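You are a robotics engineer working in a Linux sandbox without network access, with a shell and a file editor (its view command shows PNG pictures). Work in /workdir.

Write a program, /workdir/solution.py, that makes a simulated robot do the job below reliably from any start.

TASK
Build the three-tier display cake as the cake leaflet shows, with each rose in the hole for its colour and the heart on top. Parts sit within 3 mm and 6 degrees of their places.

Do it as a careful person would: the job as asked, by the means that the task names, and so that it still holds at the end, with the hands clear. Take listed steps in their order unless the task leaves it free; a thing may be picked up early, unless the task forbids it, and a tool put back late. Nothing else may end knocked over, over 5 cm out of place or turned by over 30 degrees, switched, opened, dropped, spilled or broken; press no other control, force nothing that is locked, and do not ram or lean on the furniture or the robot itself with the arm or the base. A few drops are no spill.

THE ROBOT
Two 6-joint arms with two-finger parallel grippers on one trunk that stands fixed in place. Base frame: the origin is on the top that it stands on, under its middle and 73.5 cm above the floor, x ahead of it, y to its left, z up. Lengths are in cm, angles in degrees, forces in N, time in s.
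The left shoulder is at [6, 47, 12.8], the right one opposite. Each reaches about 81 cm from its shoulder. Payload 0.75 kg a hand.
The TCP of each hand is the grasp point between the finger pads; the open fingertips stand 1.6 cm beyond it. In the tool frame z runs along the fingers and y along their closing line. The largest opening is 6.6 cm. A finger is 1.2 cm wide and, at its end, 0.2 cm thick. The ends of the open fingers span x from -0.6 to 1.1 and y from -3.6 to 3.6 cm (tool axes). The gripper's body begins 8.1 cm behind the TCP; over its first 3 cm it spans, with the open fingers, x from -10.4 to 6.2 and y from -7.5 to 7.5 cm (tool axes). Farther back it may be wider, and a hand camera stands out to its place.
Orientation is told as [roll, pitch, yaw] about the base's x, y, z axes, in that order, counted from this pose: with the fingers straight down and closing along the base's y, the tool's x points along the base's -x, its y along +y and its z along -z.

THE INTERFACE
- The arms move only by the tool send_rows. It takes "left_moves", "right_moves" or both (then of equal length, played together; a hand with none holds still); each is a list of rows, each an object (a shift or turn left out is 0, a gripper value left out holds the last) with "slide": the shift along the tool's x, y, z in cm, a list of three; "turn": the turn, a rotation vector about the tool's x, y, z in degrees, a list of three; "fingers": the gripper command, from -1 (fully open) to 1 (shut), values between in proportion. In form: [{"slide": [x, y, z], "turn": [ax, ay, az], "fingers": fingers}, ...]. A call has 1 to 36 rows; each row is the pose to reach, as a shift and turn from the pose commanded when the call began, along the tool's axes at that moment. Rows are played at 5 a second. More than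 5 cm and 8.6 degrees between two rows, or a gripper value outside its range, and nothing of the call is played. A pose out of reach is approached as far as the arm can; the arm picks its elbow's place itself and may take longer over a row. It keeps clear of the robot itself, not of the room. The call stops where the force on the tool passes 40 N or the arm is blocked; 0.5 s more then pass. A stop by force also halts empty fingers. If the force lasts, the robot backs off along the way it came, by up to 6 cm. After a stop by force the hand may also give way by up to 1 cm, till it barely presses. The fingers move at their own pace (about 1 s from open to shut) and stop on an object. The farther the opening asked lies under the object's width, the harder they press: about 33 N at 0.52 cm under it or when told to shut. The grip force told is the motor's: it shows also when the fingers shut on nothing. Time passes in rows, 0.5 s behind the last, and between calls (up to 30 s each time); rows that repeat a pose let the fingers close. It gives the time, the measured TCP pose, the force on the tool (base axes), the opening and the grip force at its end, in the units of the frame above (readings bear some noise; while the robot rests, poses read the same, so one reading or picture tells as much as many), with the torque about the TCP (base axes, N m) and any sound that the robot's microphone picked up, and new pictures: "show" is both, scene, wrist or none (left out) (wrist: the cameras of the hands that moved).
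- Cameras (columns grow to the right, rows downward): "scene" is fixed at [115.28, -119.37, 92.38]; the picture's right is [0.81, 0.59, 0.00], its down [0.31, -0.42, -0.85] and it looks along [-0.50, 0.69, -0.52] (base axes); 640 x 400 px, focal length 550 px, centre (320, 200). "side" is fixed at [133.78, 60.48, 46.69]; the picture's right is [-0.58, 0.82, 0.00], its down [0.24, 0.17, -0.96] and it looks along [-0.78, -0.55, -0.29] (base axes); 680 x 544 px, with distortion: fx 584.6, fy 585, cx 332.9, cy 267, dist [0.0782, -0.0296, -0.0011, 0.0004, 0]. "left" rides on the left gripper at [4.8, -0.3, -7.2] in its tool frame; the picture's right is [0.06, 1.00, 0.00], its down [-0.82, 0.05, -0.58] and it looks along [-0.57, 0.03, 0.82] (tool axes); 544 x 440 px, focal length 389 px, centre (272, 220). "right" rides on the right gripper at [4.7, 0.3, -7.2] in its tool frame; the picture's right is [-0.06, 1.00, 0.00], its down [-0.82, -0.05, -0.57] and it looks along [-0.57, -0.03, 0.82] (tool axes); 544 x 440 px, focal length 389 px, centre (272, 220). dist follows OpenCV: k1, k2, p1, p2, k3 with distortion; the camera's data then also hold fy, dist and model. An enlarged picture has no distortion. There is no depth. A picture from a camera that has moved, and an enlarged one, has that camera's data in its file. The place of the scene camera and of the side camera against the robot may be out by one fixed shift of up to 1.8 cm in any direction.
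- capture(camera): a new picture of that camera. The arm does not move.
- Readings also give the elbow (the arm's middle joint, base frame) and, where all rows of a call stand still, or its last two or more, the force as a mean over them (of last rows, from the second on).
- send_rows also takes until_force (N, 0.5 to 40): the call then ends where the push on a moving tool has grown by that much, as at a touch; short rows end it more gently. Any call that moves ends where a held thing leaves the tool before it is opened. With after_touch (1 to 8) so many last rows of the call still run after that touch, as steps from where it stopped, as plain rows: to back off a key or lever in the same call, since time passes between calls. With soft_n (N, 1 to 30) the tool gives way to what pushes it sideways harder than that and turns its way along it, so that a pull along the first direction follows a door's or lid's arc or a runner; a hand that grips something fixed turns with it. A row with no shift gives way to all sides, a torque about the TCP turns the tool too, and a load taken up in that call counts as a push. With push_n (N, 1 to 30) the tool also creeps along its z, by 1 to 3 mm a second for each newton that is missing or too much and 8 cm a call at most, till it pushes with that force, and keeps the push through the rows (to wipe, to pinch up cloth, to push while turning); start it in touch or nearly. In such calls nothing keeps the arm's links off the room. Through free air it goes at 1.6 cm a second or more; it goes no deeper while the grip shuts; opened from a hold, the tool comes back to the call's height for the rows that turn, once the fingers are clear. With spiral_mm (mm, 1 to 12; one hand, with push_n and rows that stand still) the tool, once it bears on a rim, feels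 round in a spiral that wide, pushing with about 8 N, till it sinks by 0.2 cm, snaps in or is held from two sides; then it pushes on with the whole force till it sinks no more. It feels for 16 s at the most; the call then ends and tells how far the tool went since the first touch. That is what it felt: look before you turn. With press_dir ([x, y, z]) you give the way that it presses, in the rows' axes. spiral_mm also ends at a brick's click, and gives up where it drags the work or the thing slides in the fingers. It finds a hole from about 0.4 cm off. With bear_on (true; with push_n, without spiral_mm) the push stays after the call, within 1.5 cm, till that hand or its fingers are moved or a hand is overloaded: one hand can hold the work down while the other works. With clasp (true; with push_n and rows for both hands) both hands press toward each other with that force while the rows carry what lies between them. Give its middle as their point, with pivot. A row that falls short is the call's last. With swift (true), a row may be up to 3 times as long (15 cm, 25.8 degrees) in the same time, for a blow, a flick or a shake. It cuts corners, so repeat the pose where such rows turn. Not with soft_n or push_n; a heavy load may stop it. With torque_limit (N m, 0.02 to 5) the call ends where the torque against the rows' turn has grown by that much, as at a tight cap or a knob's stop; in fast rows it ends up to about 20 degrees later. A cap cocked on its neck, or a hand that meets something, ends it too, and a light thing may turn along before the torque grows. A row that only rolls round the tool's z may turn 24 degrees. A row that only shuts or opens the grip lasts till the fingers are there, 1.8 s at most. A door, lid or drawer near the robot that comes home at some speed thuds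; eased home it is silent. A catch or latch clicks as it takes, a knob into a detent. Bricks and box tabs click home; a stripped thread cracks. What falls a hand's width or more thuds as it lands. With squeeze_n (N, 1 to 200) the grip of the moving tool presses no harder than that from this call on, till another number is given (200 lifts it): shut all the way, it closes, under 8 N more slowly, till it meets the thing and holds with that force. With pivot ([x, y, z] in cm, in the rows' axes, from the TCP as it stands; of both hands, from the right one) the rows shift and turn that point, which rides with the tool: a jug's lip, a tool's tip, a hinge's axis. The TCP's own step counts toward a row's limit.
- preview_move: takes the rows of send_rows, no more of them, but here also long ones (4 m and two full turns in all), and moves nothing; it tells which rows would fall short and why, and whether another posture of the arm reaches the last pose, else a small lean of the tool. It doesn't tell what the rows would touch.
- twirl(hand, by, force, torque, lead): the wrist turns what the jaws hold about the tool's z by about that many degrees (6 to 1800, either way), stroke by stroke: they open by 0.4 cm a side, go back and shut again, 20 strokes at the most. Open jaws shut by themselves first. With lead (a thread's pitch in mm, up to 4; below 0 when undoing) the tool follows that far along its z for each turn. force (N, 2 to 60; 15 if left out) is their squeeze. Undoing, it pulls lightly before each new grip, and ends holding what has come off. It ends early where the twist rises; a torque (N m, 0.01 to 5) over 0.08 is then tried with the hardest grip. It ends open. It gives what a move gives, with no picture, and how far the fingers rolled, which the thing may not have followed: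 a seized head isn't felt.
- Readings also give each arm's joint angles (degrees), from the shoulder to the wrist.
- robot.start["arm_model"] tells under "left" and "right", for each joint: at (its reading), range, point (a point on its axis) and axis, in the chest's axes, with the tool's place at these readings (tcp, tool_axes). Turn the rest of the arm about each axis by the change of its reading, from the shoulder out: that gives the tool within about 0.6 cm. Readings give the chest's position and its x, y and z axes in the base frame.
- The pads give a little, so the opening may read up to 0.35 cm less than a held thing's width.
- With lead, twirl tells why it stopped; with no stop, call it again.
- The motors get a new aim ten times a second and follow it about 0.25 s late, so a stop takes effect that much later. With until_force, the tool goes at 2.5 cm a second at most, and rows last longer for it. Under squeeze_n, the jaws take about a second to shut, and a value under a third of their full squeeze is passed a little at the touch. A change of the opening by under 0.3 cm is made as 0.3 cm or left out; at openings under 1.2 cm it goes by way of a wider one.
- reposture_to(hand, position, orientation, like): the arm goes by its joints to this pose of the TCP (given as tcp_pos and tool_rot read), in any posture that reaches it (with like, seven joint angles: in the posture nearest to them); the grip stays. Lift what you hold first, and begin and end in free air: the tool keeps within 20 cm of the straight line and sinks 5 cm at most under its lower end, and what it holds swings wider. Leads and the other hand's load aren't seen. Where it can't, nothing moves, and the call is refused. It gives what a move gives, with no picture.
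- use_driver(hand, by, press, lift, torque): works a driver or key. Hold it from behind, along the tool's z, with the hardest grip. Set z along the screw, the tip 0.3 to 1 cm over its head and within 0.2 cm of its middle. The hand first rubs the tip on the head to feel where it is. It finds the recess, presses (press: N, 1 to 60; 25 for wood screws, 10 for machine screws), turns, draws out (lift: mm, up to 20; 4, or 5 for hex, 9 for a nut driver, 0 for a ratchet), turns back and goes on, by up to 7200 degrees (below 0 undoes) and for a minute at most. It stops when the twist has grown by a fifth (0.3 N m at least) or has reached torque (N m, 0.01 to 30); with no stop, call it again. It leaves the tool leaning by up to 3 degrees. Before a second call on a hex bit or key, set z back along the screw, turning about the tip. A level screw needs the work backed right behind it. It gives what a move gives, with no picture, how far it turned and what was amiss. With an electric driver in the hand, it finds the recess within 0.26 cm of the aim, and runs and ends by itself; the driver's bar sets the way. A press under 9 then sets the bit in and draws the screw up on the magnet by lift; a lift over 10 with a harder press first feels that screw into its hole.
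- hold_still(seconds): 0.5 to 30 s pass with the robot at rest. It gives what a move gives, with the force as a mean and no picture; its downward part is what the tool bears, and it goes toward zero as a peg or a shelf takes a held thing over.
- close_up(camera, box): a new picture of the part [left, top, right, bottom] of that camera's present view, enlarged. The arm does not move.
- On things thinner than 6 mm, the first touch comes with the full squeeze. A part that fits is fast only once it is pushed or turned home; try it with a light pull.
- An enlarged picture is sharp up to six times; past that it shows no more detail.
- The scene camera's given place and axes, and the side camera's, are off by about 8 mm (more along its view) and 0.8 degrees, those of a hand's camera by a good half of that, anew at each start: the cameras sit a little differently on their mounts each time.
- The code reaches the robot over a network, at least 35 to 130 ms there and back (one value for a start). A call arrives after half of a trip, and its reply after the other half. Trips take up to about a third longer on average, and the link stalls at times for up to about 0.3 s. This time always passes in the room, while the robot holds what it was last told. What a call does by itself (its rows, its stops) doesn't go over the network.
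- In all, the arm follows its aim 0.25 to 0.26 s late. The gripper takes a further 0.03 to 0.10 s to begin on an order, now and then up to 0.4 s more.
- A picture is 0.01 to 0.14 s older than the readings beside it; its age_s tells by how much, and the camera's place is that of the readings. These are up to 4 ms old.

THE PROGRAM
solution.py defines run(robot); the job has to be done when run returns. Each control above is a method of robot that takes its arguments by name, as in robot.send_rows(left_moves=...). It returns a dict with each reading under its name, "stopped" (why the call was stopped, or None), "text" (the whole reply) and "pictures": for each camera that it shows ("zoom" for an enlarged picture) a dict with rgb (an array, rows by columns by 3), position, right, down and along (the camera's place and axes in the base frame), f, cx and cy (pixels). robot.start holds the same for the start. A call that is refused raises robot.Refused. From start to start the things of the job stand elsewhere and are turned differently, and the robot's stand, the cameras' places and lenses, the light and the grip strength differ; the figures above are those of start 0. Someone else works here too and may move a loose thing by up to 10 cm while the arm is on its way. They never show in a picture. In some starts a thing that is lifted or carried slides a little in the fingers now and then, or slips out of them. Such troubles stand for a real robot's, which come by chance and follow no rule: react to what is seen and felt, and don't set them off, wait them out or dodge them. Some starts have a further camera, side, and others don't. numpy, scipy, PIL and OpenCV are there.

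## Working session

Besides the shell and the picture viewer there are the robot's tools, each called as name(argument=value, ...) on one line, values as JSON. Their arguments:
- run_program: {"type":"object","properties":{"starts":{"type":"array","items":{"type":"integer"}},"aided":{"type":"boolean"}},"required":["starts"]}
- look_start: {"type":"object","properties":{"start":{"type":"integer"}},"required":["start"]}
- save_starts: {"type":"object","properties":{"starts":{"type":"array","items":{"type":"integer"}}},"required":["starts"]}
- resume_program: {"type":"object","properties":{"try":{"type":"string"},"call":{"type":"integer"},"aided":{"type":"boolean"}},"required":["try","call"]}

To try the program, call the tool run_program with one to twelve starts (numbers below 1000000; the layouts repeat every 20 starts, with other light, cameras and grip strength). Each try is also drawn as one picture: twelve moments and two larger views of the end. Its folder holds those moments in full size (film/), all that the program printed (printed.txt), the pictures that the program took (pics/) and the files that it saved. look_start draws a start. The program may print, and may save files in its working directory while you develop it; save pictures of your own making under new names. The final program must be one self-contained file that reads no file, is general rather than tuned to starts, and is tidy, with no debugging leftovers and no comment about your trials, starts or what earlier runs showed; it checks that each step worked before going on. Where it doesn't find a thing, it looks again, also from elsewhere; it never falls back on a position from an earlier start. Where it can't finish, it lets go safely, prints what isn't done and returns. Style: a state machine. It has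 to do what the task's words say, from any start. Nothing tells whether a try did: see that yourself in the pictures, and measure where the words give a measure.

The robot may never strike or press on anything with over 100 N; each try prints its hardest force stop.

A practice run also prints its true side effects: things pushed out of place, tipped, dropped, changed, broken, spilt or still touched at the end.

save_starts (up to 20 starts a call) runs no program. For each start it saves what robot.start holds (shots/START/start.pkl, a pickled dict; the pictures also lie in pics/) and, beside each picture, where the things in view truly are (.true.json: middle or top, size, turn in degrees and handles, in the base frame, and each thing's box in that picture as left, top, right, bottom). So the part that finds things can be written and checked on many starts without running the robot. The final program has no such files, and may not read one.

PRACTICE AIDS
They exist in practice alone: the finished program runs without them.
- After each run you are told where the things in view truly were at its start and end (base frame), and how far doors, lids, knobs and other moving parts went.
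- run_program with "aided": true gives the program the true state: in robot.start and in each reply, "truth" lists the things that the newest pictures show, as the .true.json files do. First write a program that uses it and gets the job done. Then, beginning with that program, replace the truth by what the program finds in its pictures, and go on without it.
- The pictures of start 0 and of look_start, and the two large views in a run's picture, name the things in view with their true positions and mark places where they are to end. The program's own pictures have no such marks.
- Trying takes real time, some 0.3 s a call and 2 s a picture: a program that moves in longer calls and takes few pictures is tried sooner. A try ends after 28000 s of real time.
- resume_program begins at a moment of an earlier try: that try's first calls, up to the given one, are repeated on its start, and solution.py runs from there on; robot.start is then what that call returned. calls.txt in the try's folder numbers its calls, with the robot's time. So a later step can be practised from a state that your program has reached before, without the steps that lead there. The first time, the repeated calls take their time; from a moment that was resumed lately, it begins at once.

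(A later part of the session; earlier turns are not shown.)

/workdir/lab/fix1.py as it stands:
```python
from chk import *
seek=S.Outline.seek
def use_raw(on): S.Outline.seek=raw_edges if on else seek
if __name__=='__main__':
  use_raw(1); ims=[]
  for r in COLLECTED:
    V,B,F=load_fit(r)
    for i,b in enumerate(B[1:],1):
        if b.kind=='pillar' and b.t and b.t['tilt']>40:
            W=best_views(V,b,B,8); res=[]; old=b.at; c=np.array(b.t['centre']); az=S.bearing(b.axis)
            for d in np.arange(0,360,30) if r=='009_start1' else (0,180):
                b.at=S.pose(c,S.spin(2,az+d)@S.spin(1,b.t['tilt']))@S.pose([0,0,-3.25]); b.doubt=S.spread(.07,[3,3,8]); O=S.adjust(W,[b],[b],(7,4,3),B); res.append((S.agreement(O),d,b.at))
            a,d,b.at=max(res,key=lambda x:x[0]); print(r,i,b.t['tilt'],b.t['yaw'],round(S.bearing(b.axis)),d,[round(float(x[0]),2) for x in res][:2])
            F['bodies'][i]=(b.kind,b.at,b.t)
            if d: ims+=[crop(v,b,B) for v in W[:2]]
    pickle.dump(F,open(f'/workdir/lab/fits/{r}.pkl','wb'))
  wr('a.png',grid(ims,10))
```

```bash
cd /workdir; cat src/70_plan.py; cat lab/p1.py; cat exp/rec.py exp/s1.py; ls runs | tr '\n' ' '; ls runs/009*/ | head -20
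```

```text
# ---------------------------------------------------------------------------------------------- places

SUNK = {"pillar": 1.8, "red": 1.67, "pink": 1.67, "yellow": 1.67, "heart": 1.76, "middle": 0.7, "top": 0.7}
PILLAR_RISE = 4.0  # from a tier's top to the feet of the next
SYMMETRY = {"heart": 6, "middle": 3, "top": 3}  # how many turns of a part about its axis fit its place
LEAFLET_STEPS = [("bottom", ("pillar",)), ("bottom", ("pink", "red")), ("bottom", ("middle",)), ("middle", ("pillar",)),
                 ("middle", ("yellow",)), ("middle", ("top",)), ("top", ("heart",))]


class Place:
    """Where a part of some kind can be put, counted from the body that bears it.  `sunk` is how deep it goes in."""

    def __init__(self, kind, bearer, offset, sunk):
        self.kind, self.bearer, self.offset, self.sunk = kind, bearer, offset, sunk

    @property
    def at(self):
        return self.bearer.at @ self.offset

    def poses(self):
        """All the poses in which a part is in this place."""
        count = SYMMETRY.get(self.kind, len(SPINS)) if self.sunk or self.kind not in SYMMETRY else 1
        return self.at @ pose(rot=spin(2, np.arange(count) * 360 / count))

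    def holds(self, body):
        """Whether a body sits in this place, as far as pictures can tell."""
        if body.kind != self.kind:
            return False
        at = inverse(self.at) @ body.at
        turned = wrap(bearing(at[:3, 0]), 360 / SYMMETRY[self.kind]) if self.kind in SYMMETRY else 0
        tilt_limit = 14 if self.kind in ROSES else 5
        middle = np.array([0, 0, 2.7]) if self.kind in ROSES else body.shape.middle
        return length(apply(at, middle) - middle) < 0.27 and angle_between(at[:3, 2], UP) < tilt_limit and abs(turned) < 6


def places_on(tier, kind):
    """The places on a tier for a kind of part."""
    if kind == "heart":
        offsets = [UP * (KNOB_TOP[tier.kind] - SUNK[kind])]
    elif kind in TIER_TOP:
        offsets = [UP * (TIER_TOP[tier.kind] + PILLAR_RISE)]
    else:
        offsets = HOLES[tier.kind][kind] + UP * (TIER_TOP[tier.kind] - SUNK[kind])
    return [Place(kind, tier, pose(offset), SUNK[kind]) for offset in offsets]


def resting_places(kind, board, bodies):
    """Where a part can be put down to be taken anew: free bores of the racks first, then free spots to lie on."""
    loose = [body for body in bodies if body is not board]

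    def room(points):
        return np.min([body.distance(apply(board.at, points), 9) for body in loose], 0)

    if kind in SMALL_PARTS:
        bores = np.array([(x, y + offset, top) for x, y, _, _, top, radius, offsets in RACKS for offset in offsets
                          if (radius > 0.5) == (kind == "pillar")])
        for bore in bores[room(bores) > 2]:
            yield Place(kind, board, pose(bore - SUNK[kind] * UP), SUNK[kind])
    shape = SHAPES[kind]
    spots = np.array(list(itertools.product(np.arange(-17, 19, 1.0), np.arange(-50, 51, 1.0), [0])))
    beyond = np.maximum(np.maximum(MAT_X[0] - spots[:, 0], spots[:, 0] - MAT_X[1]), np.abs(spots[:, 1]) - MAT_Y[1])
    spots[:, 2] = np.where(beyond < 0, BOARD_TOP, 0)
    racks = np.min([length(np.maximum(np.abs(spots[:, :2] - (x, y)) - (wide, long), 0)) for x, y, wide, long, *_ in RACKS], 0)
    free = np.minimum.reduce([room(spots + UP), racks + 1, np.abs(beyond - 0.4) + 1]) - shape.radius
    free[apply(board.at, spots)[:, 0] > 62] = 0
    worth = np.minimum(free, 3) - 0.02 * np.abs(spots[:, 1]) - 0.5 * (beyond > 0)
    rest = pose(shape.half[0] * UP, spin(1, 90)) @ pose(-shape.middle) if kind in SMALL_PARTS else pose()
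    for _ in range(14):
        best = np.where(free > 0.7, worth, -np.inf).argmax()
        if free[best] > 0.7:
            free[length(spots - spots[best]) < 8] = 0
            for angle in range(0, 360 if kind in SMALL_PARTS else 120, 30):
                yield Place(kind, board, pose(spots[best], spin(2, angle)) @ rest, 0)


# ---------------------------------------------------------------------------------------------- grasps

PAD = np.array([0.45, 0, 1.0])  # where the fingers are to bear on a part, in the tool's axes
SPINS = np.arange(0, 360, 15)
TILTS = np.array([-120, -100, -80, -65, -50, -35, -20, 0, 15, 27, 36, 43, 50, 56, 62, 68, 75, 82, 90, 105, 120, 140, 160])
GRIPS = {  # height on the part, width, the spins at which it can be taken so (None: all), and how good a hold it is
    "pillar": [(3.5, 1.5, None, 0.2), (4.2, 1.5, None, 0)],
    "heart": [(4.6, 0.62, (90, 270), 0.3), (4.9, 4.5, (0, 180), 0)],
    "middle": [(6.4, 1.72, None, 0)], "top": [(5.8, 1.72, None, 0)],
    **{colour: [(2.9, 2.6, None, 0)] for colour in ROSES}}
FINGER_ROOM = 0.55  # between each open finger and the part
FINGER_GAP, HAND_GAP = 0.3, 1.0  # the gaps to other things that count as one unit of safety


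class Grasps:
    """The ways to hold a kind of part: a table of tool poses in the part's axes, by grip and tilt and then by spin."""

    def __init__(self, kind):
        rows = [(*grip, tilt) for grip in GRIPS[kind] for tilt in TILTS if kind in SMALL_PARTS or 0 <= tilt < 80]
        self.kind, self.widths = kind, np.array([row[1] for row in rows])
        self.tools = np.array([pose(height * UP, tool_rot(SPINS, tilt)) @ pose(-PAD) for height, *_, tilt in rows])
        self.allowed = np.array([np.isin(SPINS, spins or SPINS) for _, _, spins, *_ in rows])
        self.worth = np.array([hold - 0.006 * abs(tilt - 48) for *_, hold, tilt in rows])[:, None]

    def safety(self, arm, at, bodies, allowed=True):
        """For each grasp on a part at a pose how safe the arm's posture is; 1 is ample, under 0 it can't be."""
        tools = at @ self.tools
        result = np.where(allowed, np.minimum(spare_travel(arm.joints_for(tools)), 2), -1)
        for width in np.unique(self.widths):
            some = (result > 0) & (self.widths == width)[:, None]
            if some.any():
                result[some] = tool_safety(arm, tools[some], width + 2 * FINGER_ROOM, bodies, Body(self.kind, at))
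        return result

    def at_place(self, arm, place, bodies):
        """For each grasp how safely the part can be put in a place, at the best of its turns there."""
        table = self.safety(arm, place.at, bodies)
        return np.max([np.roll(table, shift, 1) for shift in range(0, len(SPINS), len(SPINS) // len(place.poses()))], 0)

    def best(self, *tables):
        """The index of the best grasp for all of the tables, and its least safety."""
        least = np.min(tables, 0)
        merit = np.minimum(least, 1.2) + 0.1 * np.sum(tables, 0) + self.worth * np.clip(least, 0, 1)
        index = np.unravel_index(merit.argmax(), merit.shape)
        return index, least[index]


grasps_of = functools.cache(Grasps)


def tool_safety(arm, tools, opening, bodies, part):
    """How safe the arm is at tool poses where its open fingers stand about a part."""
    q = arm.joints_for(tools)
    result = np.minimum(spare_travel(q), 2)
    for balls, things, gap_wanted in ((moved_balls(tools, finger_balls(opening)), bodies, FINGER_GAP),
                                      (arm.balls(q, opening), bodies + [part], HAND_GAP)):
        some = result > 0
        if some.any():
            result[some] = np.minimum(result[some], clearance(balls[some], things, 2 * gap_wanted) / gap_wanted)
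    return result


@dataclasses.dataclass
class Transfer:
    """A part that an arm is to take by a grasp (an index into the table) and put in a place."""

    arm: Arm
    part: Body
    grasp: tuple
    place: Place
    safety: float
    final: bool = True


class Planner:
    """Chooses the next transfer among the bodies as they lie now."""

    def __init__(self, arms, board, bodies):
        self.arms, self.board, self.bodies = arms, board, bodies

    def others(self, part):
        return [body for body in self.bodies if body is not part]

    @functools.cache
    def picking(self, arm, part):
        grasps = grasps_of(part.kind)
        table = grasps.safety(arm, part.at, self.others(part), grasps.allowed)
        return np.minimum(table, 2 - 0.35 * part.failures[arm.side])

    @functools.cache
    def placing(self, arm, place):
        near = [body for body in self.bodies if length(body.middle - apply(place.at, SHAPES[place.kind].middle)) > 1.5]
        return grasps_of(place.kind).at_place(arm, place, near)

    def direct(self, part, place):
        """The safest way to bring a part to a place in one go."""
        return max((Transfer(arm, part, *self.pair(arm, part, place)) for arm in self.arms), key=lambda t: t.safety)

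    def pair(self, arm, part, place):
        grasp, safety = grasps_of(part.kind).best(self.picking(arm, part), self.placing(arm, place))
        return grasp, place, safety

    def allotted(self, parts, places):
        """Direct transfers that fill the places with parts of their kinds, shared out so that all are safest."""
        transfers = []
        for kind in sorted({place.kind for place in places}):
            table = [[self.direct(part, place) for place in places if place.kind == kind] for part in parts if part.kind == kind]
            if table:
                costs = [[-min(max(t.safety, 0), 1) ** 0.5 - 0.01 * t.safety for t in row] for row in table]
                transfers += [table[row][column] for row, column in zip(*linear_sum_assignment(costs))]
        return transfers

    def urgency(self, transfer, places):
        """How hard the transfer would be once the other places are filled."""
        grasps = grasps_of(transfer.part.kind)
        filled = self.others(transfer.part) + [Body(p.kind, p.at) for p in places if p is not transfer.place]
        later = grasps.best(self.picking(transfer.arm, transfer.part), grasps.at_place(transfer.arm, transfer.place, filled))
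        return 0.01 * length(transfer.place.at[:3, 3] - transfer.arm.shoulder) - min(later[1], 1)

    def by_way_of_rest(self, part, place, enough):
        """A transfer to a resting place from which the part can go on to its place, or else lies better."""
        grasps, others, best = grasps_of(part.kind), self.others(part), None
        for rest in resting_places(part.kind, self.board, others):
            tables = {arm: grasps.at_place(arm, rest, others) for arm in self.arms}
            first = max((Transfer(arm, part, grasp, rest, safety, False) for arm in self.arms
                         for grasp, safety in [grasps.best(self.picking(arm, part), tables[arm])]), key=lambda t: t.safety)
            onward = max(grasps.best(np.where(grasps.allowed, tables[arm], -1), self.placing(arm, place))[1] for arm in self.arms)
            first.safety = min(first.safety, onward)
            if best is None or first.safety > best.safety:
                best = first
            if best.safety >= enough:
                break
        return best

    def choose(self, parts, places):
        """The next transfer toward filling the places, or None."""
        transfers = self.allotted(parts, places)
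        detours = None
        for needed in (0.7, 0.35, 0.02):
            safe = [transfer for transfer in transfers if transfer.safety >= needed]
            if safe:
                return max(safe, key=lambda transfer: self.urgency(transfer, places))
            if detours is None:
                detours = []
                for part in sorted(parts, key=lambda part: -max(self.picking(arm, part).max() for arm in self.arms)):
                    place = min((p for p in places if p.kind == part.kind), default=None,
                                key=lambda p: not any(t.place is p and t.part is part for t in transfers))
                    detour = place and self.by_way_of_rest(part, place, 1)
                    detours += [detour] if detour else []
                    if detour and detour.safety >= 1:
                        break
            detour = max(detours, key=lambda transfer: transfer.safety, default=None)
            if detour and detour.safety >= needed:
                return detour
        return None
from fit_run import *
class Rob:
    def __init__(s,r):
        d=pickle.load(open(f'/workdir/runs/{r}/log.pkl','rb'))[0]; s.start=d
def play(r,verbose=True):
    F=pickle.load(open(f'/workdir/lab/fits/{r}.pkl','rb')); B=[S.Body(k,at) for k,at,t in F['bodies']]; arms=[S.Arm(Rob(r),s) for s in('left','right')]
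    for a in arms: a.calibration.take(0*a.calibration.values)
    out=[]; t0=time.time()
    for tier,kinds in S.LEAFLET_STEPS:
        T=[b for b in B if b.kind==tier]
        if not T: break
        places=[p for k in kinds for p in S.places_on(T[0],k)]; n=0
        while places and n<12:
            parts=[b for b in B if b.kind in kinds and not b.seat]; n+=1
            if not parts: out.append('[missing]'); break
            t=S.Planner(arms,B[0],B).choose(parts,places)
            if t is None: out.append('[NONE %s]'%[(b.kind,b.middle.round().tolist(),b.axis.round(1).tolist()) for b in parts]); break
            g=S.grasps_of(t.part.kind); tau=round(S.angle_between(g.tools[t.grasp][:3,2],-S.UP)*np.sign(g.tools[t.grasp][2,0]*-1+1e-6))
            out.append('%s%s%s%d:%.1f'%('' if t.final else '*R' if t.place.sunk else '*L',t.part.kind[:3],t.arm.side[0].upper(),tau,t.safety))
            t.part.at=t.place.at
            if t.final: t.part.seat=t.place; places.remove(t.place)
    print(r[9:],' '.join(out),'t%d'%(time.time()-t0),flush=True)
if __name__=='__main__':
    for i in sys.argv[1:] or range(20): play(COLLECTED[int(i)])

import pickle, time, traceback
LOG=[]
class Recorder:
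    def __init__(s,robot): s.robot=robot; s.start=robot.start; s.Refused=robot.Refused; s.n=0; s.keep('start',{},robot.start)
    def keep(s,name,k,r):
        d={a:b for a,b in r.items() if a not in('pictures',)}
        d['pictures']={c:{a:b for a,b in p.items() if a!='rgb'} for c,p in r.get('pictures',{}).items()}
        d.update(call=name,args=k,n=s.n,cpu=time.process_time()); LOG.append(d)
    def __getattr__(s,name):
        def f(**k):
            s.n+=1; r=getattr(s.robot,name)(**k); s.keep(name,k,r); return r
        return f
def save(): pickle.dump(LOG,open('log.pkl','wb'))

def main(robot):
    rng=np.random.default_rng(int(abs(robot.start['pictures']['scene']['position'][0])*1000)); R=[]
    for s,m in(('right',-1),('left',1)):
        a=Arm(robot,s); a.take_known_aim(joints_for(a.shoulder,pose([42,38*m,28],tool_rot(-15*m,20))))
        old=a.follow
        def follow(path,*x,**k):
            q0=a.q.copy(); old(path,*x,**k); R.append((s,q0,path[-1],a.q.copy(),a.aim.copy(),a.extra_sag.copy()))
        a.follow=follow; out=[]
        for n in range(14):
            while True:
                g=pose([rng.uniform(42,58),m*rng.uniform(2,25),rng.uniform(17,22)],tool_rot(rng.uniform(-20,20)-m*35,rng.uniform(35,65)))
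                if spare_travel(a.joints_for(g))>1: break
            P=np.array([3,0,3.]); tip=lambda G:apply(a.tool,P)-apply(G,P)
            a.follow([a.joints_for(raised(g,2.5*UP))]); e0=tip(raised(g,2.5*UP)); k=len(R)
            a.settle(g,P,spread([.06,.06,.15],[1.5,1.5,3])); e1=tip(g); k=len(R)-k
            g2=raised(g,-UP); a.follow([a.fine_step(g2,P,spread([.06,.06,.15],[1.5,1.5,3]))[0]],.2,True); e2=tip(g2)
            out.append([*e0,k,*e1,*e2])
        out=np.array(out); np.set_printoptions(precision=2,suppress=True,linewidth=200); print(s,'rms',np.sqrt((out**2).mean(0)),'max',np.abs(out).max(0))
        a.follow([a.joints_for(pose([35,55*m,30],tool_rot(0,10)))])
    pickle.dump(R,open('R.pkl','wb'))
def run(robot):
    try: main(Recorder(robot))
    except Exception: traceback.print_exc()
    save()
002_start1 003_start0 004_start1 005_start2 005_start6 005_start7 006_start6 007_start6 008_start6 008_start7 009_start0 009_start1 010_start10 010_start22 010_start26 010_start27 010_start3 010_start4 010_start5 010_start8 010_start9 011_start11 011_start12 011_start13 011_start14 011_start15 011_start16 011_start17 011_start18 011_start19 012_start0 012_start1 runs/009_start0/:
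calls.txt
film
film.png
log.pkl
pics
printed.txt
solution.py

runs/009_start1/:
calls.txt
film
film.png
log.pkl
pics
printed.txt
solution.py
```

```bash
cd /workdir; grep -n "def route" -A60 runs/011_start11/solution.py | cut -c1-200 | head -100; grep -n "def gaps" -A28 runs/011_start11/solution.py | cut -c1-200; cat exp/collect.py | cut -c1-220
```

```text
659:    def route(self, goal, bodies, margin=2.5):
660-        """Joint angles that lead clear of the bodies to the goal, or None."""
661-        opening = max(self.opening, self.opening_asked)
662-        ends = np.array([self.q, goal])
663-        end_places, end_gaps = self.tool_at(ends)[:, :3, 3], self.gaps(ends, bodies, opening, margin)
664-
665-        def is_free(start, end):
666-            q = np.linspace(start, end, int(np.abs((end - start) * [1, 1, 0.8, 0.4, 0.4, 0.25]).max() / 1.5) + 3)
667-            tools = self.tool_at(q)
668-            needed = (end_gaps - 0.15 + 0.3 * length(tools[:, None, :3, 3] - end_places)).min(1)
669-            if self.held and self.held.kind in KNOB_TOP and angle_between((tools @ self.held.in_hand)[:, :3, 2], UP).max() > 35:
670-                return False
671-            return (self.gaps(q, bodies, opening, margin) >= np.minimum(needed, margin - 0.01)).all()
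672-
673-        if is_free(*ends):
674-            return [goal]
675-        lifted = []
676-        for q, other in (ends, ends[::-1]):
677-            tool = self.tool_at(q)
678-            inward = -heading(q[0])
679-            options = self.joints_for(np.array([raised(tool, rise * UP + back * inward) for rise, back in (
680-                (3, 0), (6, 0), (6, 3), (10, 2), (15, 5), (21, 8), (28, 12))]))
681-            lifted.append([q] + [option for option in options if spare_travel(option) > 0 and is_free(q, option)])
682-        random = np.random.default_rng(0)
683-        paths = [[a, b] for a in lifted[0] for b in lifted[1]]
684-        paths += [[a, (a + b) / 2 - [0, up, 0, 0, 0, 0], b] for a, b in paths for up in (10, 25)]
685-        paths.sort(key=lambda p: np.abs(np.diff([self.q, *p, goal], axis=0)).max(1).sum())
686-        for _ in range(120):
687-            a, b = (options[random.integers(len(options))] for options in lifted)
688-            via = (a + b) / 2 + random.normal([0, -15, 0, 0, 0, 0], [25, 15, 20, 30, 25, 30])
689-            paths += [[a, via, b]] if spare_travel(via) > 0 else []
690-        for path in paths:
691-            if all(is_free(a, b) for a, b in zip(path, path[1:])):
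692-                path = [self.q, *path, goal]
693-                return [b for a, b in zip(path, path[1:]) if np.abs(a - b).max() > 1e-6]
694-        return None
695-
696-import pickle, time, traceback
697-LOG=[]
698-class Recorder:
699-    def __init__(s,robot): s.robot=robot; s.start=robot.start; s.Refused=robot.Refused; s.n=0; s.keep('start',{},robot.start)
700-    def keep(s,name,k,r):
701-        d={a:b for a,b in r.items() if a not in('pictures',)}
702-        d['pictures']={c:{a:b for a,b in p.items() if a!='rgb'} for c,p in r.get('pictures',{}).items()}
703-        d.update(call=name,args=k,n=s.n,cpu=time.process_time()); LOG.append(d)
704-    def __getattr__(s,name):
705-        def f(**k):
706-            s.n+=1; r=getattr(s.robot,name)(**k); s.keep(name,k,r); return r
707-        return f
708-def save(): pickle.dump(LOG,open('log.pkl','wb'))
709-
710-KIND={'bottom tier':'bottom','middle tier':'middle','pillar':'pillar','red rose':'red','pink rose':'pink','yellow rose':'yellow'}
711-def main(robot):
712-    seed=int(abs(robot.start['pictures']['scene']['position'][0])*1000); rng=np.random.default_rng(seed)
713-    arms={s:Arm(robot,s) for s in('left','right')}
714-    for s,a in arms.items():
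715-        m=1 if s=='left' else -1
716-        a.take_known_aim(pose([38,40*m,30],tool_rot(-15*m,0)))
717-    r=robot.capture(camera='scene'); T=r['truth']; T=T['things'] if isinstance(T,dict) else T
718-    SHAPES['slab']=Shape(blocks=[(box((22,72),(3,50),(0,8.6)),OTHER)]); SHAPES['mat']=Shape(blocks=[(box((31,70),(-41,41),(0,3.3)),OTHER)])
719-    SHAPES['lump']=Shape(blocks=[(box((-3,3),(-3,3),(-5,3.4)),OTHER)]); SHAPES['wall']=Shape(blocks=[([(x,y,z) for x,z in((0,0),(32,0),(19,28),(0,28)) for y in(-23,29)],OTHER)])
651:    def gaps(self, q, bodies, opening, enough):
652-        """The least gap of the arm, and of what it holds, to the bodies at each set of joints."""
653-        tools = self.tool_at(q)
654-        balls = [self.balls(q, opening), moved_balls(tools, finger_balls(opening)[::3])]
655-        if self.held:
656-            balls.append(moved_balls(tools @ self.held.in_hand, body_balls(self.held.kind)))
657-        return clearance(np.concatenate(balls, -2), [body for body in bodies if body is not self.held], enough)
658-
659-    def route(self, goal, bodies, margin=2.5):
660-        """Joint angles that lead clear of the bodies to the goal, or None."""
661-        opening = max(self.opening, self.opening_asked)
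662-        ends = np.array([self.q, goal])
663-        end_places, end_gaps = self.tool_at(ends)[:, :3, 3], self.gaps(ends, bodies, opening, margin)
664-
665-        def is_free(start, end):
666-            q = np.linspace(start, end, int(np.abs((end - start) * [1, 1, 0.8, 0.4, 0.4, 0.25]).max() / 1.5) + 3)
667-            tools = self.tool_at(q)
668-            needed = (end_gaps - 0.15 + 0.3 * length(tools[:, None, :3, 3] - end_places)).min(1)
669-            if self.held and self.held.kind in KNOB_TOP and angle_between((tools @ self.held.in_hand)[:, :3, 2], UP).max() > 35:
670-                return False
671-            return (self.gaps(q, bodies, opening, margin) >= np.minimum(needed, margin - 0.01)).all()
672-
673-        if is_free(*ends):
674-            return [goal]
675-        lifted = []
676-        for q, other in (ends, ends[::-1]):
677-            tool = self.tool_at(q)
678-            inward = -heading(q[0])
679-            options = self.joints_for(np.array([raised(tool, rise * UP + back * inward) for rise, back in (

KIND={'bottom tier':'bottom','middle tier':'middle','pillar':'pillar','red rose':'red','pink rose':'pink','yellow rose':'yellow'}
def main(robot):
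    seed=int(abs(robot.start['pictures']['scene']['position'][0])*1000); rng=np.random.default_rng(seed)
    arms={s:Arm(robot,s) for s in('left','right')}
    for s,a in arms.items():
        m=1 if s=='left' else -1
        a.take_known_aim(pose([38,40*m,30],tool_rot(-15*m,0)))
    r=robot.capture(camera='scene'); T=r['truth']; T=T['things'] if isinstance(T,dict) else T
    SHAPES['slab']=Shape(blocks=[(box((22,72),(3,50),(0,8.6)),OTHER)]); SHAPES['mat']=Shape(blocks=[(box((31,70),(-41,41),(0,3.3)),OTHER)])
    SHAPES['lump']=Shape(blocks=[(box((-3,3),(-3,3),(-5,3.4)),OTHER)]); SHAPES['wall']=Shape(blocks=[([(x,y,z) for x,z in((0,0),(32,0),(19,28),(0,28)) for y in(-23,29)],OTHER)])
    B=[Body(k,np.eye(4)) for k in('slab','mat','wall')]; targets=[]
    for t in T:
        k=KIND[t['name']]; c=np.array(t['centre']); targets.append(c)
        B.append(Body('bottom',pose(c-[0,0,2.9])) if k=='bottom' else Body('lump',pose(c)))
        if k=='bottom': cake=c
        if k=='middle': mid=c
    def zoom(name,P,half):
        c=robot.start['pictures'][name]; v=View(c); u,w=v.project(np.array(P,float)); h=min(half*v.f/length(P-v.eye),v.size[1]/2-1); k=h*v.size[0]/v.size[1]
        u=np.clip(u,k,v.size[0]-k); w=np.clip(w,h,v.size[1]-h); robot.close_up(camera=name,box=[int(u-k),int(w-h),int(u+k),int(w+h)])
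    for y in(-27,0,27): zoom('scene',[47,y,2],17)
    if 'side' in robot.start['pictures']:
        for P,h in(([47,-25,2],18),([47,25,2],18),(mid,9),(targets[rng.integers(len(targets))],9)): zoom('side',P,h)
    for s,a in arms.items():
        m=1 if s=='left' else -1; mine=[c for c in targets if c[1]*m>-9]
        if s=='left': mine+=[np.array(p) for p in([36,35,4],[58,28,2],[52,30,2],[60,15,2],mid,mid)]
        a.follow([a.joints_for(pose([45,47*m,22],tool_rot(0,5)))])
        for w in(.8,2.2,4.2): a.opening_asked=w; a.send([a.aim],rest=5,show='wrist')
        for n in range(21):
            N=3000
            if n<8: tg=np.array([rng.uniform(38,58),m*rng.uniform(8,36),2.]); far=rng.uniform(22,38); el=rng.uniform(45,90,N)
            elif n<11: tg=(cake if n==8 or s=='right' else mid)+rng.normal(0,2,3)+[0,0,3]; far=rng.uniform(13,26); el=rng.uniform(3,60,N)
            else: tg=mine[rng.integers(len(mine))]; far=rng.uniform(11,22); el=rng.uniform(3,rng.choice([30,45,80]),N)
            az=rng.uniform(-180,180,N); eye=tg+far*rng.uniform(1,1.25,(N,1))*(heading(az)*np.cos(np.radians(el))[:,None]+np.sin(np.radians(el))[:,None]*UP)
            look=unit(unit(tg-eye)+rng.normal(0,.13,(N,3))); roll=np.where(rng.random(N)<.7,rng.normal(0,25,N),rng.uniform(-180,180,N))
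            R=tool_rot(bearing(look),angle_between(look,-UP),roll)@spin(1,35)
            tools=pose(eye-R@CAMERA_IN_TOOL,R); Q=a.joints_for(tools)
            ok=(spare_travel(Q)>1)&(tools[:,1,3]*m>-6)&(tools[:,0,3]<72)&(np.abs(tools[:,1,3])<58)&(np.abs(Q[:,3])<120); Q=Q[ok][:300]
            if not len(Q): continue
            a.opening_asked=float(rng.choice([6.6,6.6,4.5,3.5,2.5,1.5]))
            Q=Q[a.gaps(Q,B,6.6,3.)>2.][:6]
            for q in sorted(Q,key=lambda q:np.abs(q-a.q).max()):
                path=a.route(q,B,3.)
                if path is None: continue
                a.follow(path,rest=2,show='wrist')
                if n in(9,13,17): zoom('scene',tg+[0,0,3],rng.uniform(7,12))
                break
        a.opening_asked=6.6
        a.follow(a.route(a.joints_for(pose([30,58*m,30],tool_rot(15*m,0))),B,3.))
    robot.capture(camera='scene')
def run(robot):
    try: main(Recorder(robot))
    except Exception: traceback.print_exc()
    save(); print('cpu',time.process_time(),'calls',len(LOG))
```

```bash
cd /workdir; cat lab/fit_run.py lab/runs.py lab/l1.py | cut -c1-260; cat lab/fing.py | cut -c1-220 | head -60
```

```text
"""fits cameras and bodies of collected runs -> lab/fits/RUN.pkl"""
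from label import *
import time
FM=pickle.load(open('/workdir/lab/fing.pkl','rb'))[1]
def things(t): return (t['things'] if isinstance(t,dict) else t) or []
def arm_mask(v):
    for side in('left','right'):
        if side!=v.cam: v.obstacles.append(S.Cloud(arm_balls(v.reading,side,.3)))
def fit_cam(v,B,at,doubt,extra=()):
    best=None
    for n in range(2+len(extra)):
        v.at,v.doubt=at,doubt
        st=S.rough_camera(v,B) if n==0 else at if n==1 else extra[n-2]
        O=S.adjust([v],B,[v],(14,9,6,4,3),start=[st]); a=S.agreement(O)
        if best is None or a>best[0]: best=a,v.at,v.doubt
        if a>.62: break
    v.a,v.at,v.doubt=best; return v.a
def fit_run(r):
    s=int(r.split('start')[1]); V=[v for v in views_of(r) if not v.distorted and not(v.i==0 and v.cam in('left','right'))]
    for v in V: arm_mask(v)
    board=S.Body('board',S.pose([45,0,0]),S.spread([2.5,2.5,.001],.001)); leaf=S.Body('leaflet',S.pose([28,0,0]),S.spread([4,4,.001],[.001,.001,5]))
    T0=things(V[0].truth); T0=T0 if len(T0)==16 else truth(s); B=[board]; tilted=[]
    for t in T0:
        b=from_truth(S.SHAPES,t); b.doubt=S.spread(.02,.2)
        (B if t['tilt'] in(0,180) else tilted).append(b)
    sc=[v for v in V if v.cam=='scene' and v.i>0]; v=sc[0]; v.doubt=S.spread(1,.7)
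    S.adjust([v],B[1:],[v],(10,6,4,3),start=[S.rough_camera(v,B[1:])]); best=None
    for x,y in((0,0),(-2.5,-2.5),(2.5,2.5),(-2.5,2.5),(2.5,-2.5)):
        b=S.Body('board',S.pose([45,0,0]),S.spread([2.5,2.5,.001],.001)); a=S.agreement(S.adjust([v],[b],[b],(12,8,5,3),B[1:],[S.pose([45+x,y,0])]))
        if best is None or a>best[0]: best=a,b
    board=B[0]=best[1]; board.doubt=S.spread([.5,.5,.001],.001)
    for w in sc[1:4]: w.at=v.at; w.doubt=S.spread(.7,.3)
    v.doubt=S.spread(.7,.3); S.adjust(sc[:4],B,sc[:4]+[board],(12,8,5,3))
    S.adjust(sc[:3],[leaf],[leaf],(50,30,20,14,10,6,4,3),B); B.append(leaf)
    at=v.at
    for w in V:
        if w.cam=='scene': fit_cam(w,B,at,S.spread(.5,.25))
        if w.cam=='side': fit_cam(w,B,w.told,S.spread(1.2,.8))
    def hands():
        for side in('left','right'):
            H=[v for v in V if v.cam==side]
            if (r,side) not in FM: continue
            M=FM[r,side]
            for v in H: set_fingers(v,M); v.a=getattr(v,'a',0)
            for rnd in range(2):
                for v in H:
                    if v.a>.55: continue
                    G=[w for w in H if w.a>.45 and w is not v and np.trace(w.doubt[:3,:3])<.1]
                    if G:
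                        wt=np.array([1/(1+(S.length((w.q-v.q)*[1,1,1,.5,.5,.3])/20)**2)**2 for w in G]); e=wt@np.array([w.e for w in G])/wt.sum()
                    else: e=np.zeros(6)
                    L=S.lever(v.told[:3,3]-v.tool[:3,3]); fit_cam(v,B,S.nudged(v.tool,e)@M,L@(S.spread(.35,1.3) if len(G)>2 else S.spread(.5,2.8))@L.T); v.e=S.gap(v.tool,v.at@S.inverse(M))
    hands(); V=[v for v in V if hasattr(v,'a')]
    good=lambda:[v for v in V if v.a>.42 and v.i>0 and (v.zoom or v.cam in('left','right'))]
    se=S.Search(good()[:40],B)
    for b in tilted:
        for ev in se.evidence: ev.choose(b.kind)
        R=S.spin(2,np.repeat(np.arange(0,360,6.),1))@S.spin(1,b.t['tilt'])
        if b.kind in('bottom','middle'): R=R@S.spin(2,-np.arange(0,360,6.))@b.at[:3,:3]
        P=S.pose(b.centre,R)@S.pose([0,0,-MID[b.kind]]); b.at=P[se.scores(b.kind,P)[0].argmax()]; b.doubt=S.spread(.1,4)
        S.adjust(se.views,[b],[b],(8,5,3),B); B.append(b); se.bodies.append(b)
        for ev in se.evidence: ev.explain(b)
    miss=[]
    for k,n in{'bottom':1,'middle':1,'top':1,**S.SMALL_PARTS}.items():
        for i in range(n-sum(b.kind==k for b in B)):
            if k=='heart' and os.environ.get('BOOT'):
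                for ev in se.evidence:
                    c=ev.view.chances.reshape(-1,24)
                    for a,z in((S.RED,S.HEART),(S.PINK,S.HEART),(S.YELLOW,S.PIN)): x=ev.loose[:,a].copy(); ev.loose[:,z]+=x; ev.loose[:,a]=0; c[:,z]+=x; c[:,a]-=x
            b=se.find(k)
            if b is None: miss.append(k)
            else: B.append(b); print('  ',k,b.middle,S.angle_between(b.axis,S.UP).round(),np.array(b.score))
    del se; hands(); G=good()
    for x in G: x.doubt=S.spread(.5,1)
    for b in B[1:]:
        if b.kind in('top','heart') or not hasattr(b,'t'): b.doubt=S.spread(.5,8) if b.kind!='leaflet' else S.spread([1,1,.001],[.001,.001,2])
    board.doubt=S.spread([.3,.3,.001],.001); O=S.adjust(G,B,G+B,(8,5,3))
    for v in G: v.a=S.agreement([o for o in O if o.view is v])
    ab=[S.agreement([o for o in O if o.body is b]) for b in B]
    moved={}
    for v in V:
        for t in things(v.truth):
            if min(S.length(np.array(t['centre'])-u['centre']) for u in T0 if u['name']==t['name'])>.25: moved.setdefault((t['name'],tuple(t['centre'])),v.i)
    print(r,'board',board.at[:2,3],'leaf',leaf.at[:2,3],S.bearing(leaf.at[:3,0]).round(1),'missing',miss,'moved',moved,'views',len(G),'/',len(V),'a',np.percentile([v.a for v in V],[10,50,90]),'low',[(b.kind,round(float(a),2)) for b,a in zip(B,ab) if a<.2],flus
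    pickle.dump(dict(cams={v.name:(v.at,v.doubt,v.a) for v in V},bodies=[(b.kind,b.at,getattr(b,'t',None)) for b in B],miss=miss,moved=moved,T0=T0),open(f'/workdir/lab/fits/{r}.pkl','wb'))
    return V,B
def load_fit(r):
    F=pickle.load(open(f'/workdir/lab/fits/{r}.pkl','rb')); V=[v for v in views_of(r) if v.name in F['cams']]; B=[]
    for v in V:
        v.at,v.doubt,v.a=F['cams'][v.name]
        if v.cam in('left','right'): v.M=FM[r,v.cam]; set_fingers(v,v.M)
    for k,at,t in F['bodies']: b=S.Body(k,at); b.t=t; B.append(b)
    return V,B,F
if __name__=='__main__':
    os.makedirs('/workdir/lab/fits',exist_ok=True)
    for i in sys.argv[1:]:
        t=time.time(); V,B=fit_run(COLLECTED[int(i)]); print('   time',round(time.time()-t))
    V.sort(key=lambda v:v.a); wr('a.png',grid([overlay(v,B,.7,text='%s %.2f'%(v.name[-13:-4],v.a)) for v in V[:8]+V[8::len(V)//8][:8]],4))
from data import *
def read_pose(d,side): return S.pose(d[side+'_tcp_pos'],S.Rotation.from_euler('xyz',d[side+'_tool_rot'],degrees=True).as_matrix()@S.FINGERS_DOWN)
def views_of(run,pick=None):
    """All pictures of a run with the readings beside them."""
    run=run if run.startswith('/') else '/workdir/runs/'+run
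    L=pickle.load(open(run+'/log.pkl','rb')); V=[]; files={}
    for f in sorted(glob.glob(run+'/pics/*.png'),key=lambda f:int(os.path.basename(f).split('_')[0])): files.setdefault(f.split('_')[-1][:-4],[]).append(f)
    if L[0].get('call')!='start':
        for c in('left','right','scene','side'): files[c]=files.get(c,[None])[1:]
    last=None; fixed={}; tr=None
    for i,d in enumerate(L):
        if 'left_tcp_pos' in d: last=d
        tr=d.get('truth',tr)
        for c,p in d['pictures'].items():
            if not files.get(c): continue
            f=files[c].pop(0)
            cam=c
            if c=='zoom': cam=d.get('args',{}).get('camera','scene')
            if pick and not pick(f,cam): continue
            v=load(f)
            if S.length(v.eye-p['position'])>.05: print('mismatch',f); continue
            v.at=S.pose(p['position'],S.Rotation.from_matrix(np.column_stack([p['right'],p['down'],p['along']])).as_matrix()); v.told=v.at.copy()
            v.cam=cam; v.zoom=c=='zoom'; v.i=i; v.truth=tr; v.reading=last; v.distorted='dist' in p and np.any(p['dist'])
            if cam in('left','right'):
                v.tool=read_pose(last,cam); v.opening=last[cam+'_gripper_width']; v.q=S.joints_for(S.SHOULDERS[cam],v.tool); v.mount=S.inverse(v.tool)@v.told
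            V.append(v)
    return V
def finger_bodies(K,w): return [body(K,'finger+',S.pose([0,w/2,0])),body(K,'finger-',S.pose([0,-w/2,0]))]
COLLECTED=sorted(os.path.basename(r) for r in glob.glob('/workdir/runs/0[01][901]_start*') if os.path.basename(r)[:3] in('009','010','011'))
"""refits collected runs with raw edges and writes labels: l1.py name indices"""
from fix1 import *
Wt=Writer(sys.argv[1]); ims=[]; FOOTOK='10 22 4 5 9 14 15 3 27 11'.split()
for r in [COLLECTED[int(i)] for i in sys.argv[2:]]:
    V,B,F=load_fit(r); use_raw(1)
    for b in B:
        if b.kind=='board':
            xy=np.where(np.abs(np.abs(b.at[:2,3]-[45,0])-2.5)<.15,[45,0]+2.5*np.sign(b.at[:2,3]-[45,0]),b.at[:2,3]+[.08,.04]); b.at=S.pose([*xy,0]); b.doubt=S.spread([.03,.03,.001],.001)
        elif b.kind=='leaflet': b.doubt=S.spread([1,1,.001],[.001,.001,2])
        elif b.t and b.t['tilt'] in(0,180): b.at=from_truth(S.SHAPES,b.t).at; b.doubt=S.spread([.025,.025,.01],[.1,.1,.3])
        else: b.doubt=S.spread(.15,3)
    for v in V: v.doubt=S.spread(.3,.6 if v.cam in('left','right') else .15)
    O=S.adjust(V,B,V+B,(5,4,3))
    for v in V: v.raw=S.agreement([o for o in O if o.view is v])
    bad=[b for b in B if S.agreement([o for o in O if o.body is b])<dict(pillar=.5,heart=.45,top=.4).get(b.kind,.22)]
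    F['cams']={v.name:(v.at,v.doubt,v.a) for v in V}; F['raw']={v.name:v.raw for v in V}; F['bodies']=[(b.kind,b.at,b.t) for b in B]; pickle.dump(F,open(f'/workdir/lab/fits/{r}.pkl','wb'))
    n=0; fam=[]
    for k in F['miss']+[b.kind for b in bad if b.kind=='heart']: fam+={'heart':[S.RED,S.PINK,S.HEART,S.PIN,S.YELLOW],'top':[S.ICING,S.TRIM,S.KNOB,S.PLATE,S.PILLAR]}.get(k) or S.SHAPES[k].labels
    for v in V:
        if v.raw<.45 or (v.a<.25 and v.cam in('left','right')) or (v.cam=='scene' and not v.zoom and v.i!=3): continue
        l,far,idx=render(v,B); balls=[[*b.middle,b.shape.radius+.4] for b in bad]
        for (name,c),i in F['moved'].items(): balls+=[[*c,9]]*(v.i>=i-12)
        m=ball_mask(v,balls,np.where(l==S.FINGER,far,far+1.5))
        for side in('left','right'):
            if side!=v.cam: m|=ball_mask(v,arm_balls(v.reading,side),far)
        top=[b for b in B if b.kind=='top']
        if top and r[9:] not in FOOTOK: m|=ball_mask(v,[[*S.apply(top[0].at,p+[0,0,.3]),1] for p in 2.9*S.heading(np.arange(0,360,20))],far)&~np.isin(l,(S.ICING,S.TRIM,S.KNOB,S.PLATE))
        if fam:
            p=cv2.resize(v.chances[...,fam].sum(2),l.shape[::-1])>.5; p&=~(cv2.dilate(np.isin(l,fam).astype(np.uint8),np.ones((7,7)))>0)&(l!=S.FINGER)
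            ys,xs=np.nonzero(p); d=v.rays(np.column_stack([xs,ys])); q=v.eye+d*((v.eye[2]-2)/np.maximum(-d[:,2],1e-3))[:,None]; p[ys,xs]=(q[:,0]>20)&(q[:,0]<78)&(np.abs(q[:,1])<58)
            p=cv2.morphologyEx(p.astype(np.uint8),cv2.MORPH_OPEN,np.ones((4,4))); k=int(np.clip(4.5*v.f/S.length(v.eye-[50,20,0]),15,90))
            m|=cv2.dilate(p,cv2.getStructuringElement(cv2.MORPH_ELLIPSE,(k,k)))>0; del v.chances
        l[m]=255; Wt.add(v.rgb,l); n+=1
        if n%25==7: ims.append(blend(v.rgb,l)[::2,::2][:220,:320])
    print(r,n,'/',len(V),np.percentile([v.raw for v in V],[5,20,50,90]),'bad',[b.kind for b in bad],flush=True)
Wt.close(); wr(sys.argv[1]+'.png',grid(ims,5))
from runs import *
from scipy.spatial import cKDTree
names='f_a f_b f_t f_in f_out f_xa f_xb g_x g_z g_r g_y'.split()
def dark_edges(o,reach):
    v=o.view
    if not len(o.own): return o
    t=np.arange(-reach-2,reach+2.01,1.); xy=(o.pixels[:,None]+t[None,:,None]*o.normals[:,None]).astype(np.float32)
    pr=cv2.remap(v.lum,xy[...,0].copy(),xy[...,1].copy(),cv2.INTER_LINEAR,borderMode=cv2.BORDER_REPLICATE)
    g=pr[:,2:]-pr[:,:-2]; t=t[1:-1]
    i=np.clip((g*np.exp(-.5*(t/reach)**2)).argmax(1),1,len(t)-2); n=np.arange(len(i))
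    a,b,c=g[n,i-1],g[n,i],g[n,i+1]; off=np.clip(.5*(a-c)/(a-2*b+c-1e-6),-1,1)
    o.found=o.pixels+(t[i]+off)[:,None]*o.normals; o.weight=np.clip((b-8)/20,0,1); return o
def system(V,M,K,reach,Kd=None,bulge=True):
    n=6+(len(names) if Kd else 0); H=np.zeros((n,n)); g=np.zeros(n); E=[]
    for v in V:
        v.at=M; B=finger_bodies(K,v.opening)
        for b in B:
            o=dark_edges(S.Outline(b,v,B,8),reach)
            if not len(o.own): continue
            pts,e,r=o.misfit(); near=o.own[:,2]<-4.4; sc=max(.7,.3*reach)*np.where(near,2.5,1)
            w=o.weight/(1+(e/sc)**2)**2/sc**2*np.where(near,.3*bulge,1); J=-S.step_rates(pts,r,M[:3,3]); E.append(np.abs(e[(o.weight>.5)&~near]))
            if Kd:
                eye=S.apply(S.inverse(b.at),v.eye); sp=8*max(S.length(eye-b.shape.middle),.6*b.shape.radius)/v.f
                A=b.shape.curves(eye,sp)[0]; i=cKDTree(A).query(o.own)[1]; C=[]
                for k in names:
                    A2=Kd[k][b.kind].curves(eye,sp)[0]; d=(A2[cKDTree(A2).query(o.own)[1]]-A[i])/1e-4; d[S.length(d)>5]=0; C.append((d*r).sum(1))
                J=np.column_stack([J,*C])
            H+=J.T@(J*w[:,None]); g+=J.T@(w*e)
    return H,g,np.median(np.concatenate(E))
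W=np.diag(1/np.array([.4,.4,.4,.5,.5,.5])**2)
def fit(V,M,K,reaches,bulge):
    for reach in reaches:
        H,g,e=system(V,M,K,reach,bulge=bulge); M=S.nudged(M,-np.linalg.solve(H+W,g-W@S.gap(M,V[0].mount)))
    return M,e
def prep(V):
    for v in V: v.lum=cv2.GaussianBlur(v.rgb.astype(np.float32).mean(2),(0,0),1.)
    return V
if __name__=='__main__':
    P=dict(kit.P); K=kit.build(S,P); G={}
    for r in COLLECTED:
        VV=views_of(r,lambda f,c:c in('left','right'))
        for s in('left','right'):
            V=[v for v in VV if v.cam==s]; V=prep(V[1:5]+V[:1])
            if len(V)<4: continue
            M,e=fit(V,V[0].mount,K,[45,40,30,20,12,8,5],False); G[r,s]=[V,M]
    for reach in(30,20,14,10,7,5,4,4,3):
        Kd={k:kit.build(S,{**P,k:P[k]+1e-4}) for k in names}; Hs=np.eye(len(names))*30; gs=np.zeros(len(names)); back=[]; E=[]
        for key,(V,M) in G.items():
            H,g,e=system(V,M,K,reach,Kd); E.append(e); H[:6,:6]+=W; g[:6]-=W@S.gap(M,V[0].mount)
            A=np.linalg.solve(H[:6,:6],np.column_stack([g[:6],H[:6,6:]])); Hs+=H[6:,6:]-H[6:,:6]@A[:,1:]; gs+=g[6:]-H[6:,:6]@A[:,0]; back.append((key,A))
        dp=-np.linalg.solve(Hs,gs)
        for key,A in back: G[key][1]=S.nudged(G[key][1],-(A[:,0]+A[:,1:]@dp))
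        for k,d in zip(names,dp): P[k]+=float(d)
        K=kit.build(S,P); print(reach,np.median(E).round(2),np.max(E).round(2),np.array([P[k] for k in names]),flush=True)
    for s in('left','right'):
        d=np.array([S.gap(V[0].mount,M) for (r,side),(V,M) in G.items() if side==s]); print(s,'true-told',d.mean(0),d.std(0))
        T=np.array([M for (r,side),(V,M) in G.items() if side==s]); print(' true',T[:,:3,3].mean(0),T[:,:3,3].std(0),np.array([S.turn_of(t[:3,:3]@T[0,:3,:3].T) for t in T]).std(0))
        T=np.array([V[0].mount for (r,side),(V,M) in G.items() if side==s]); print(' told',T[:,:3,3].mean(0),T[:,:3,3].std(0),np.array([S.turn_of(t[:3,:3]@T[0,:3,:3].T) for t in T]).std(0))
    pickle.dump(({k:P[k] for k in names},{k:M for k,(V,M) in G.items()}),open('/workdir/lab/fing.pkl','wb'))
    ims=[]
```

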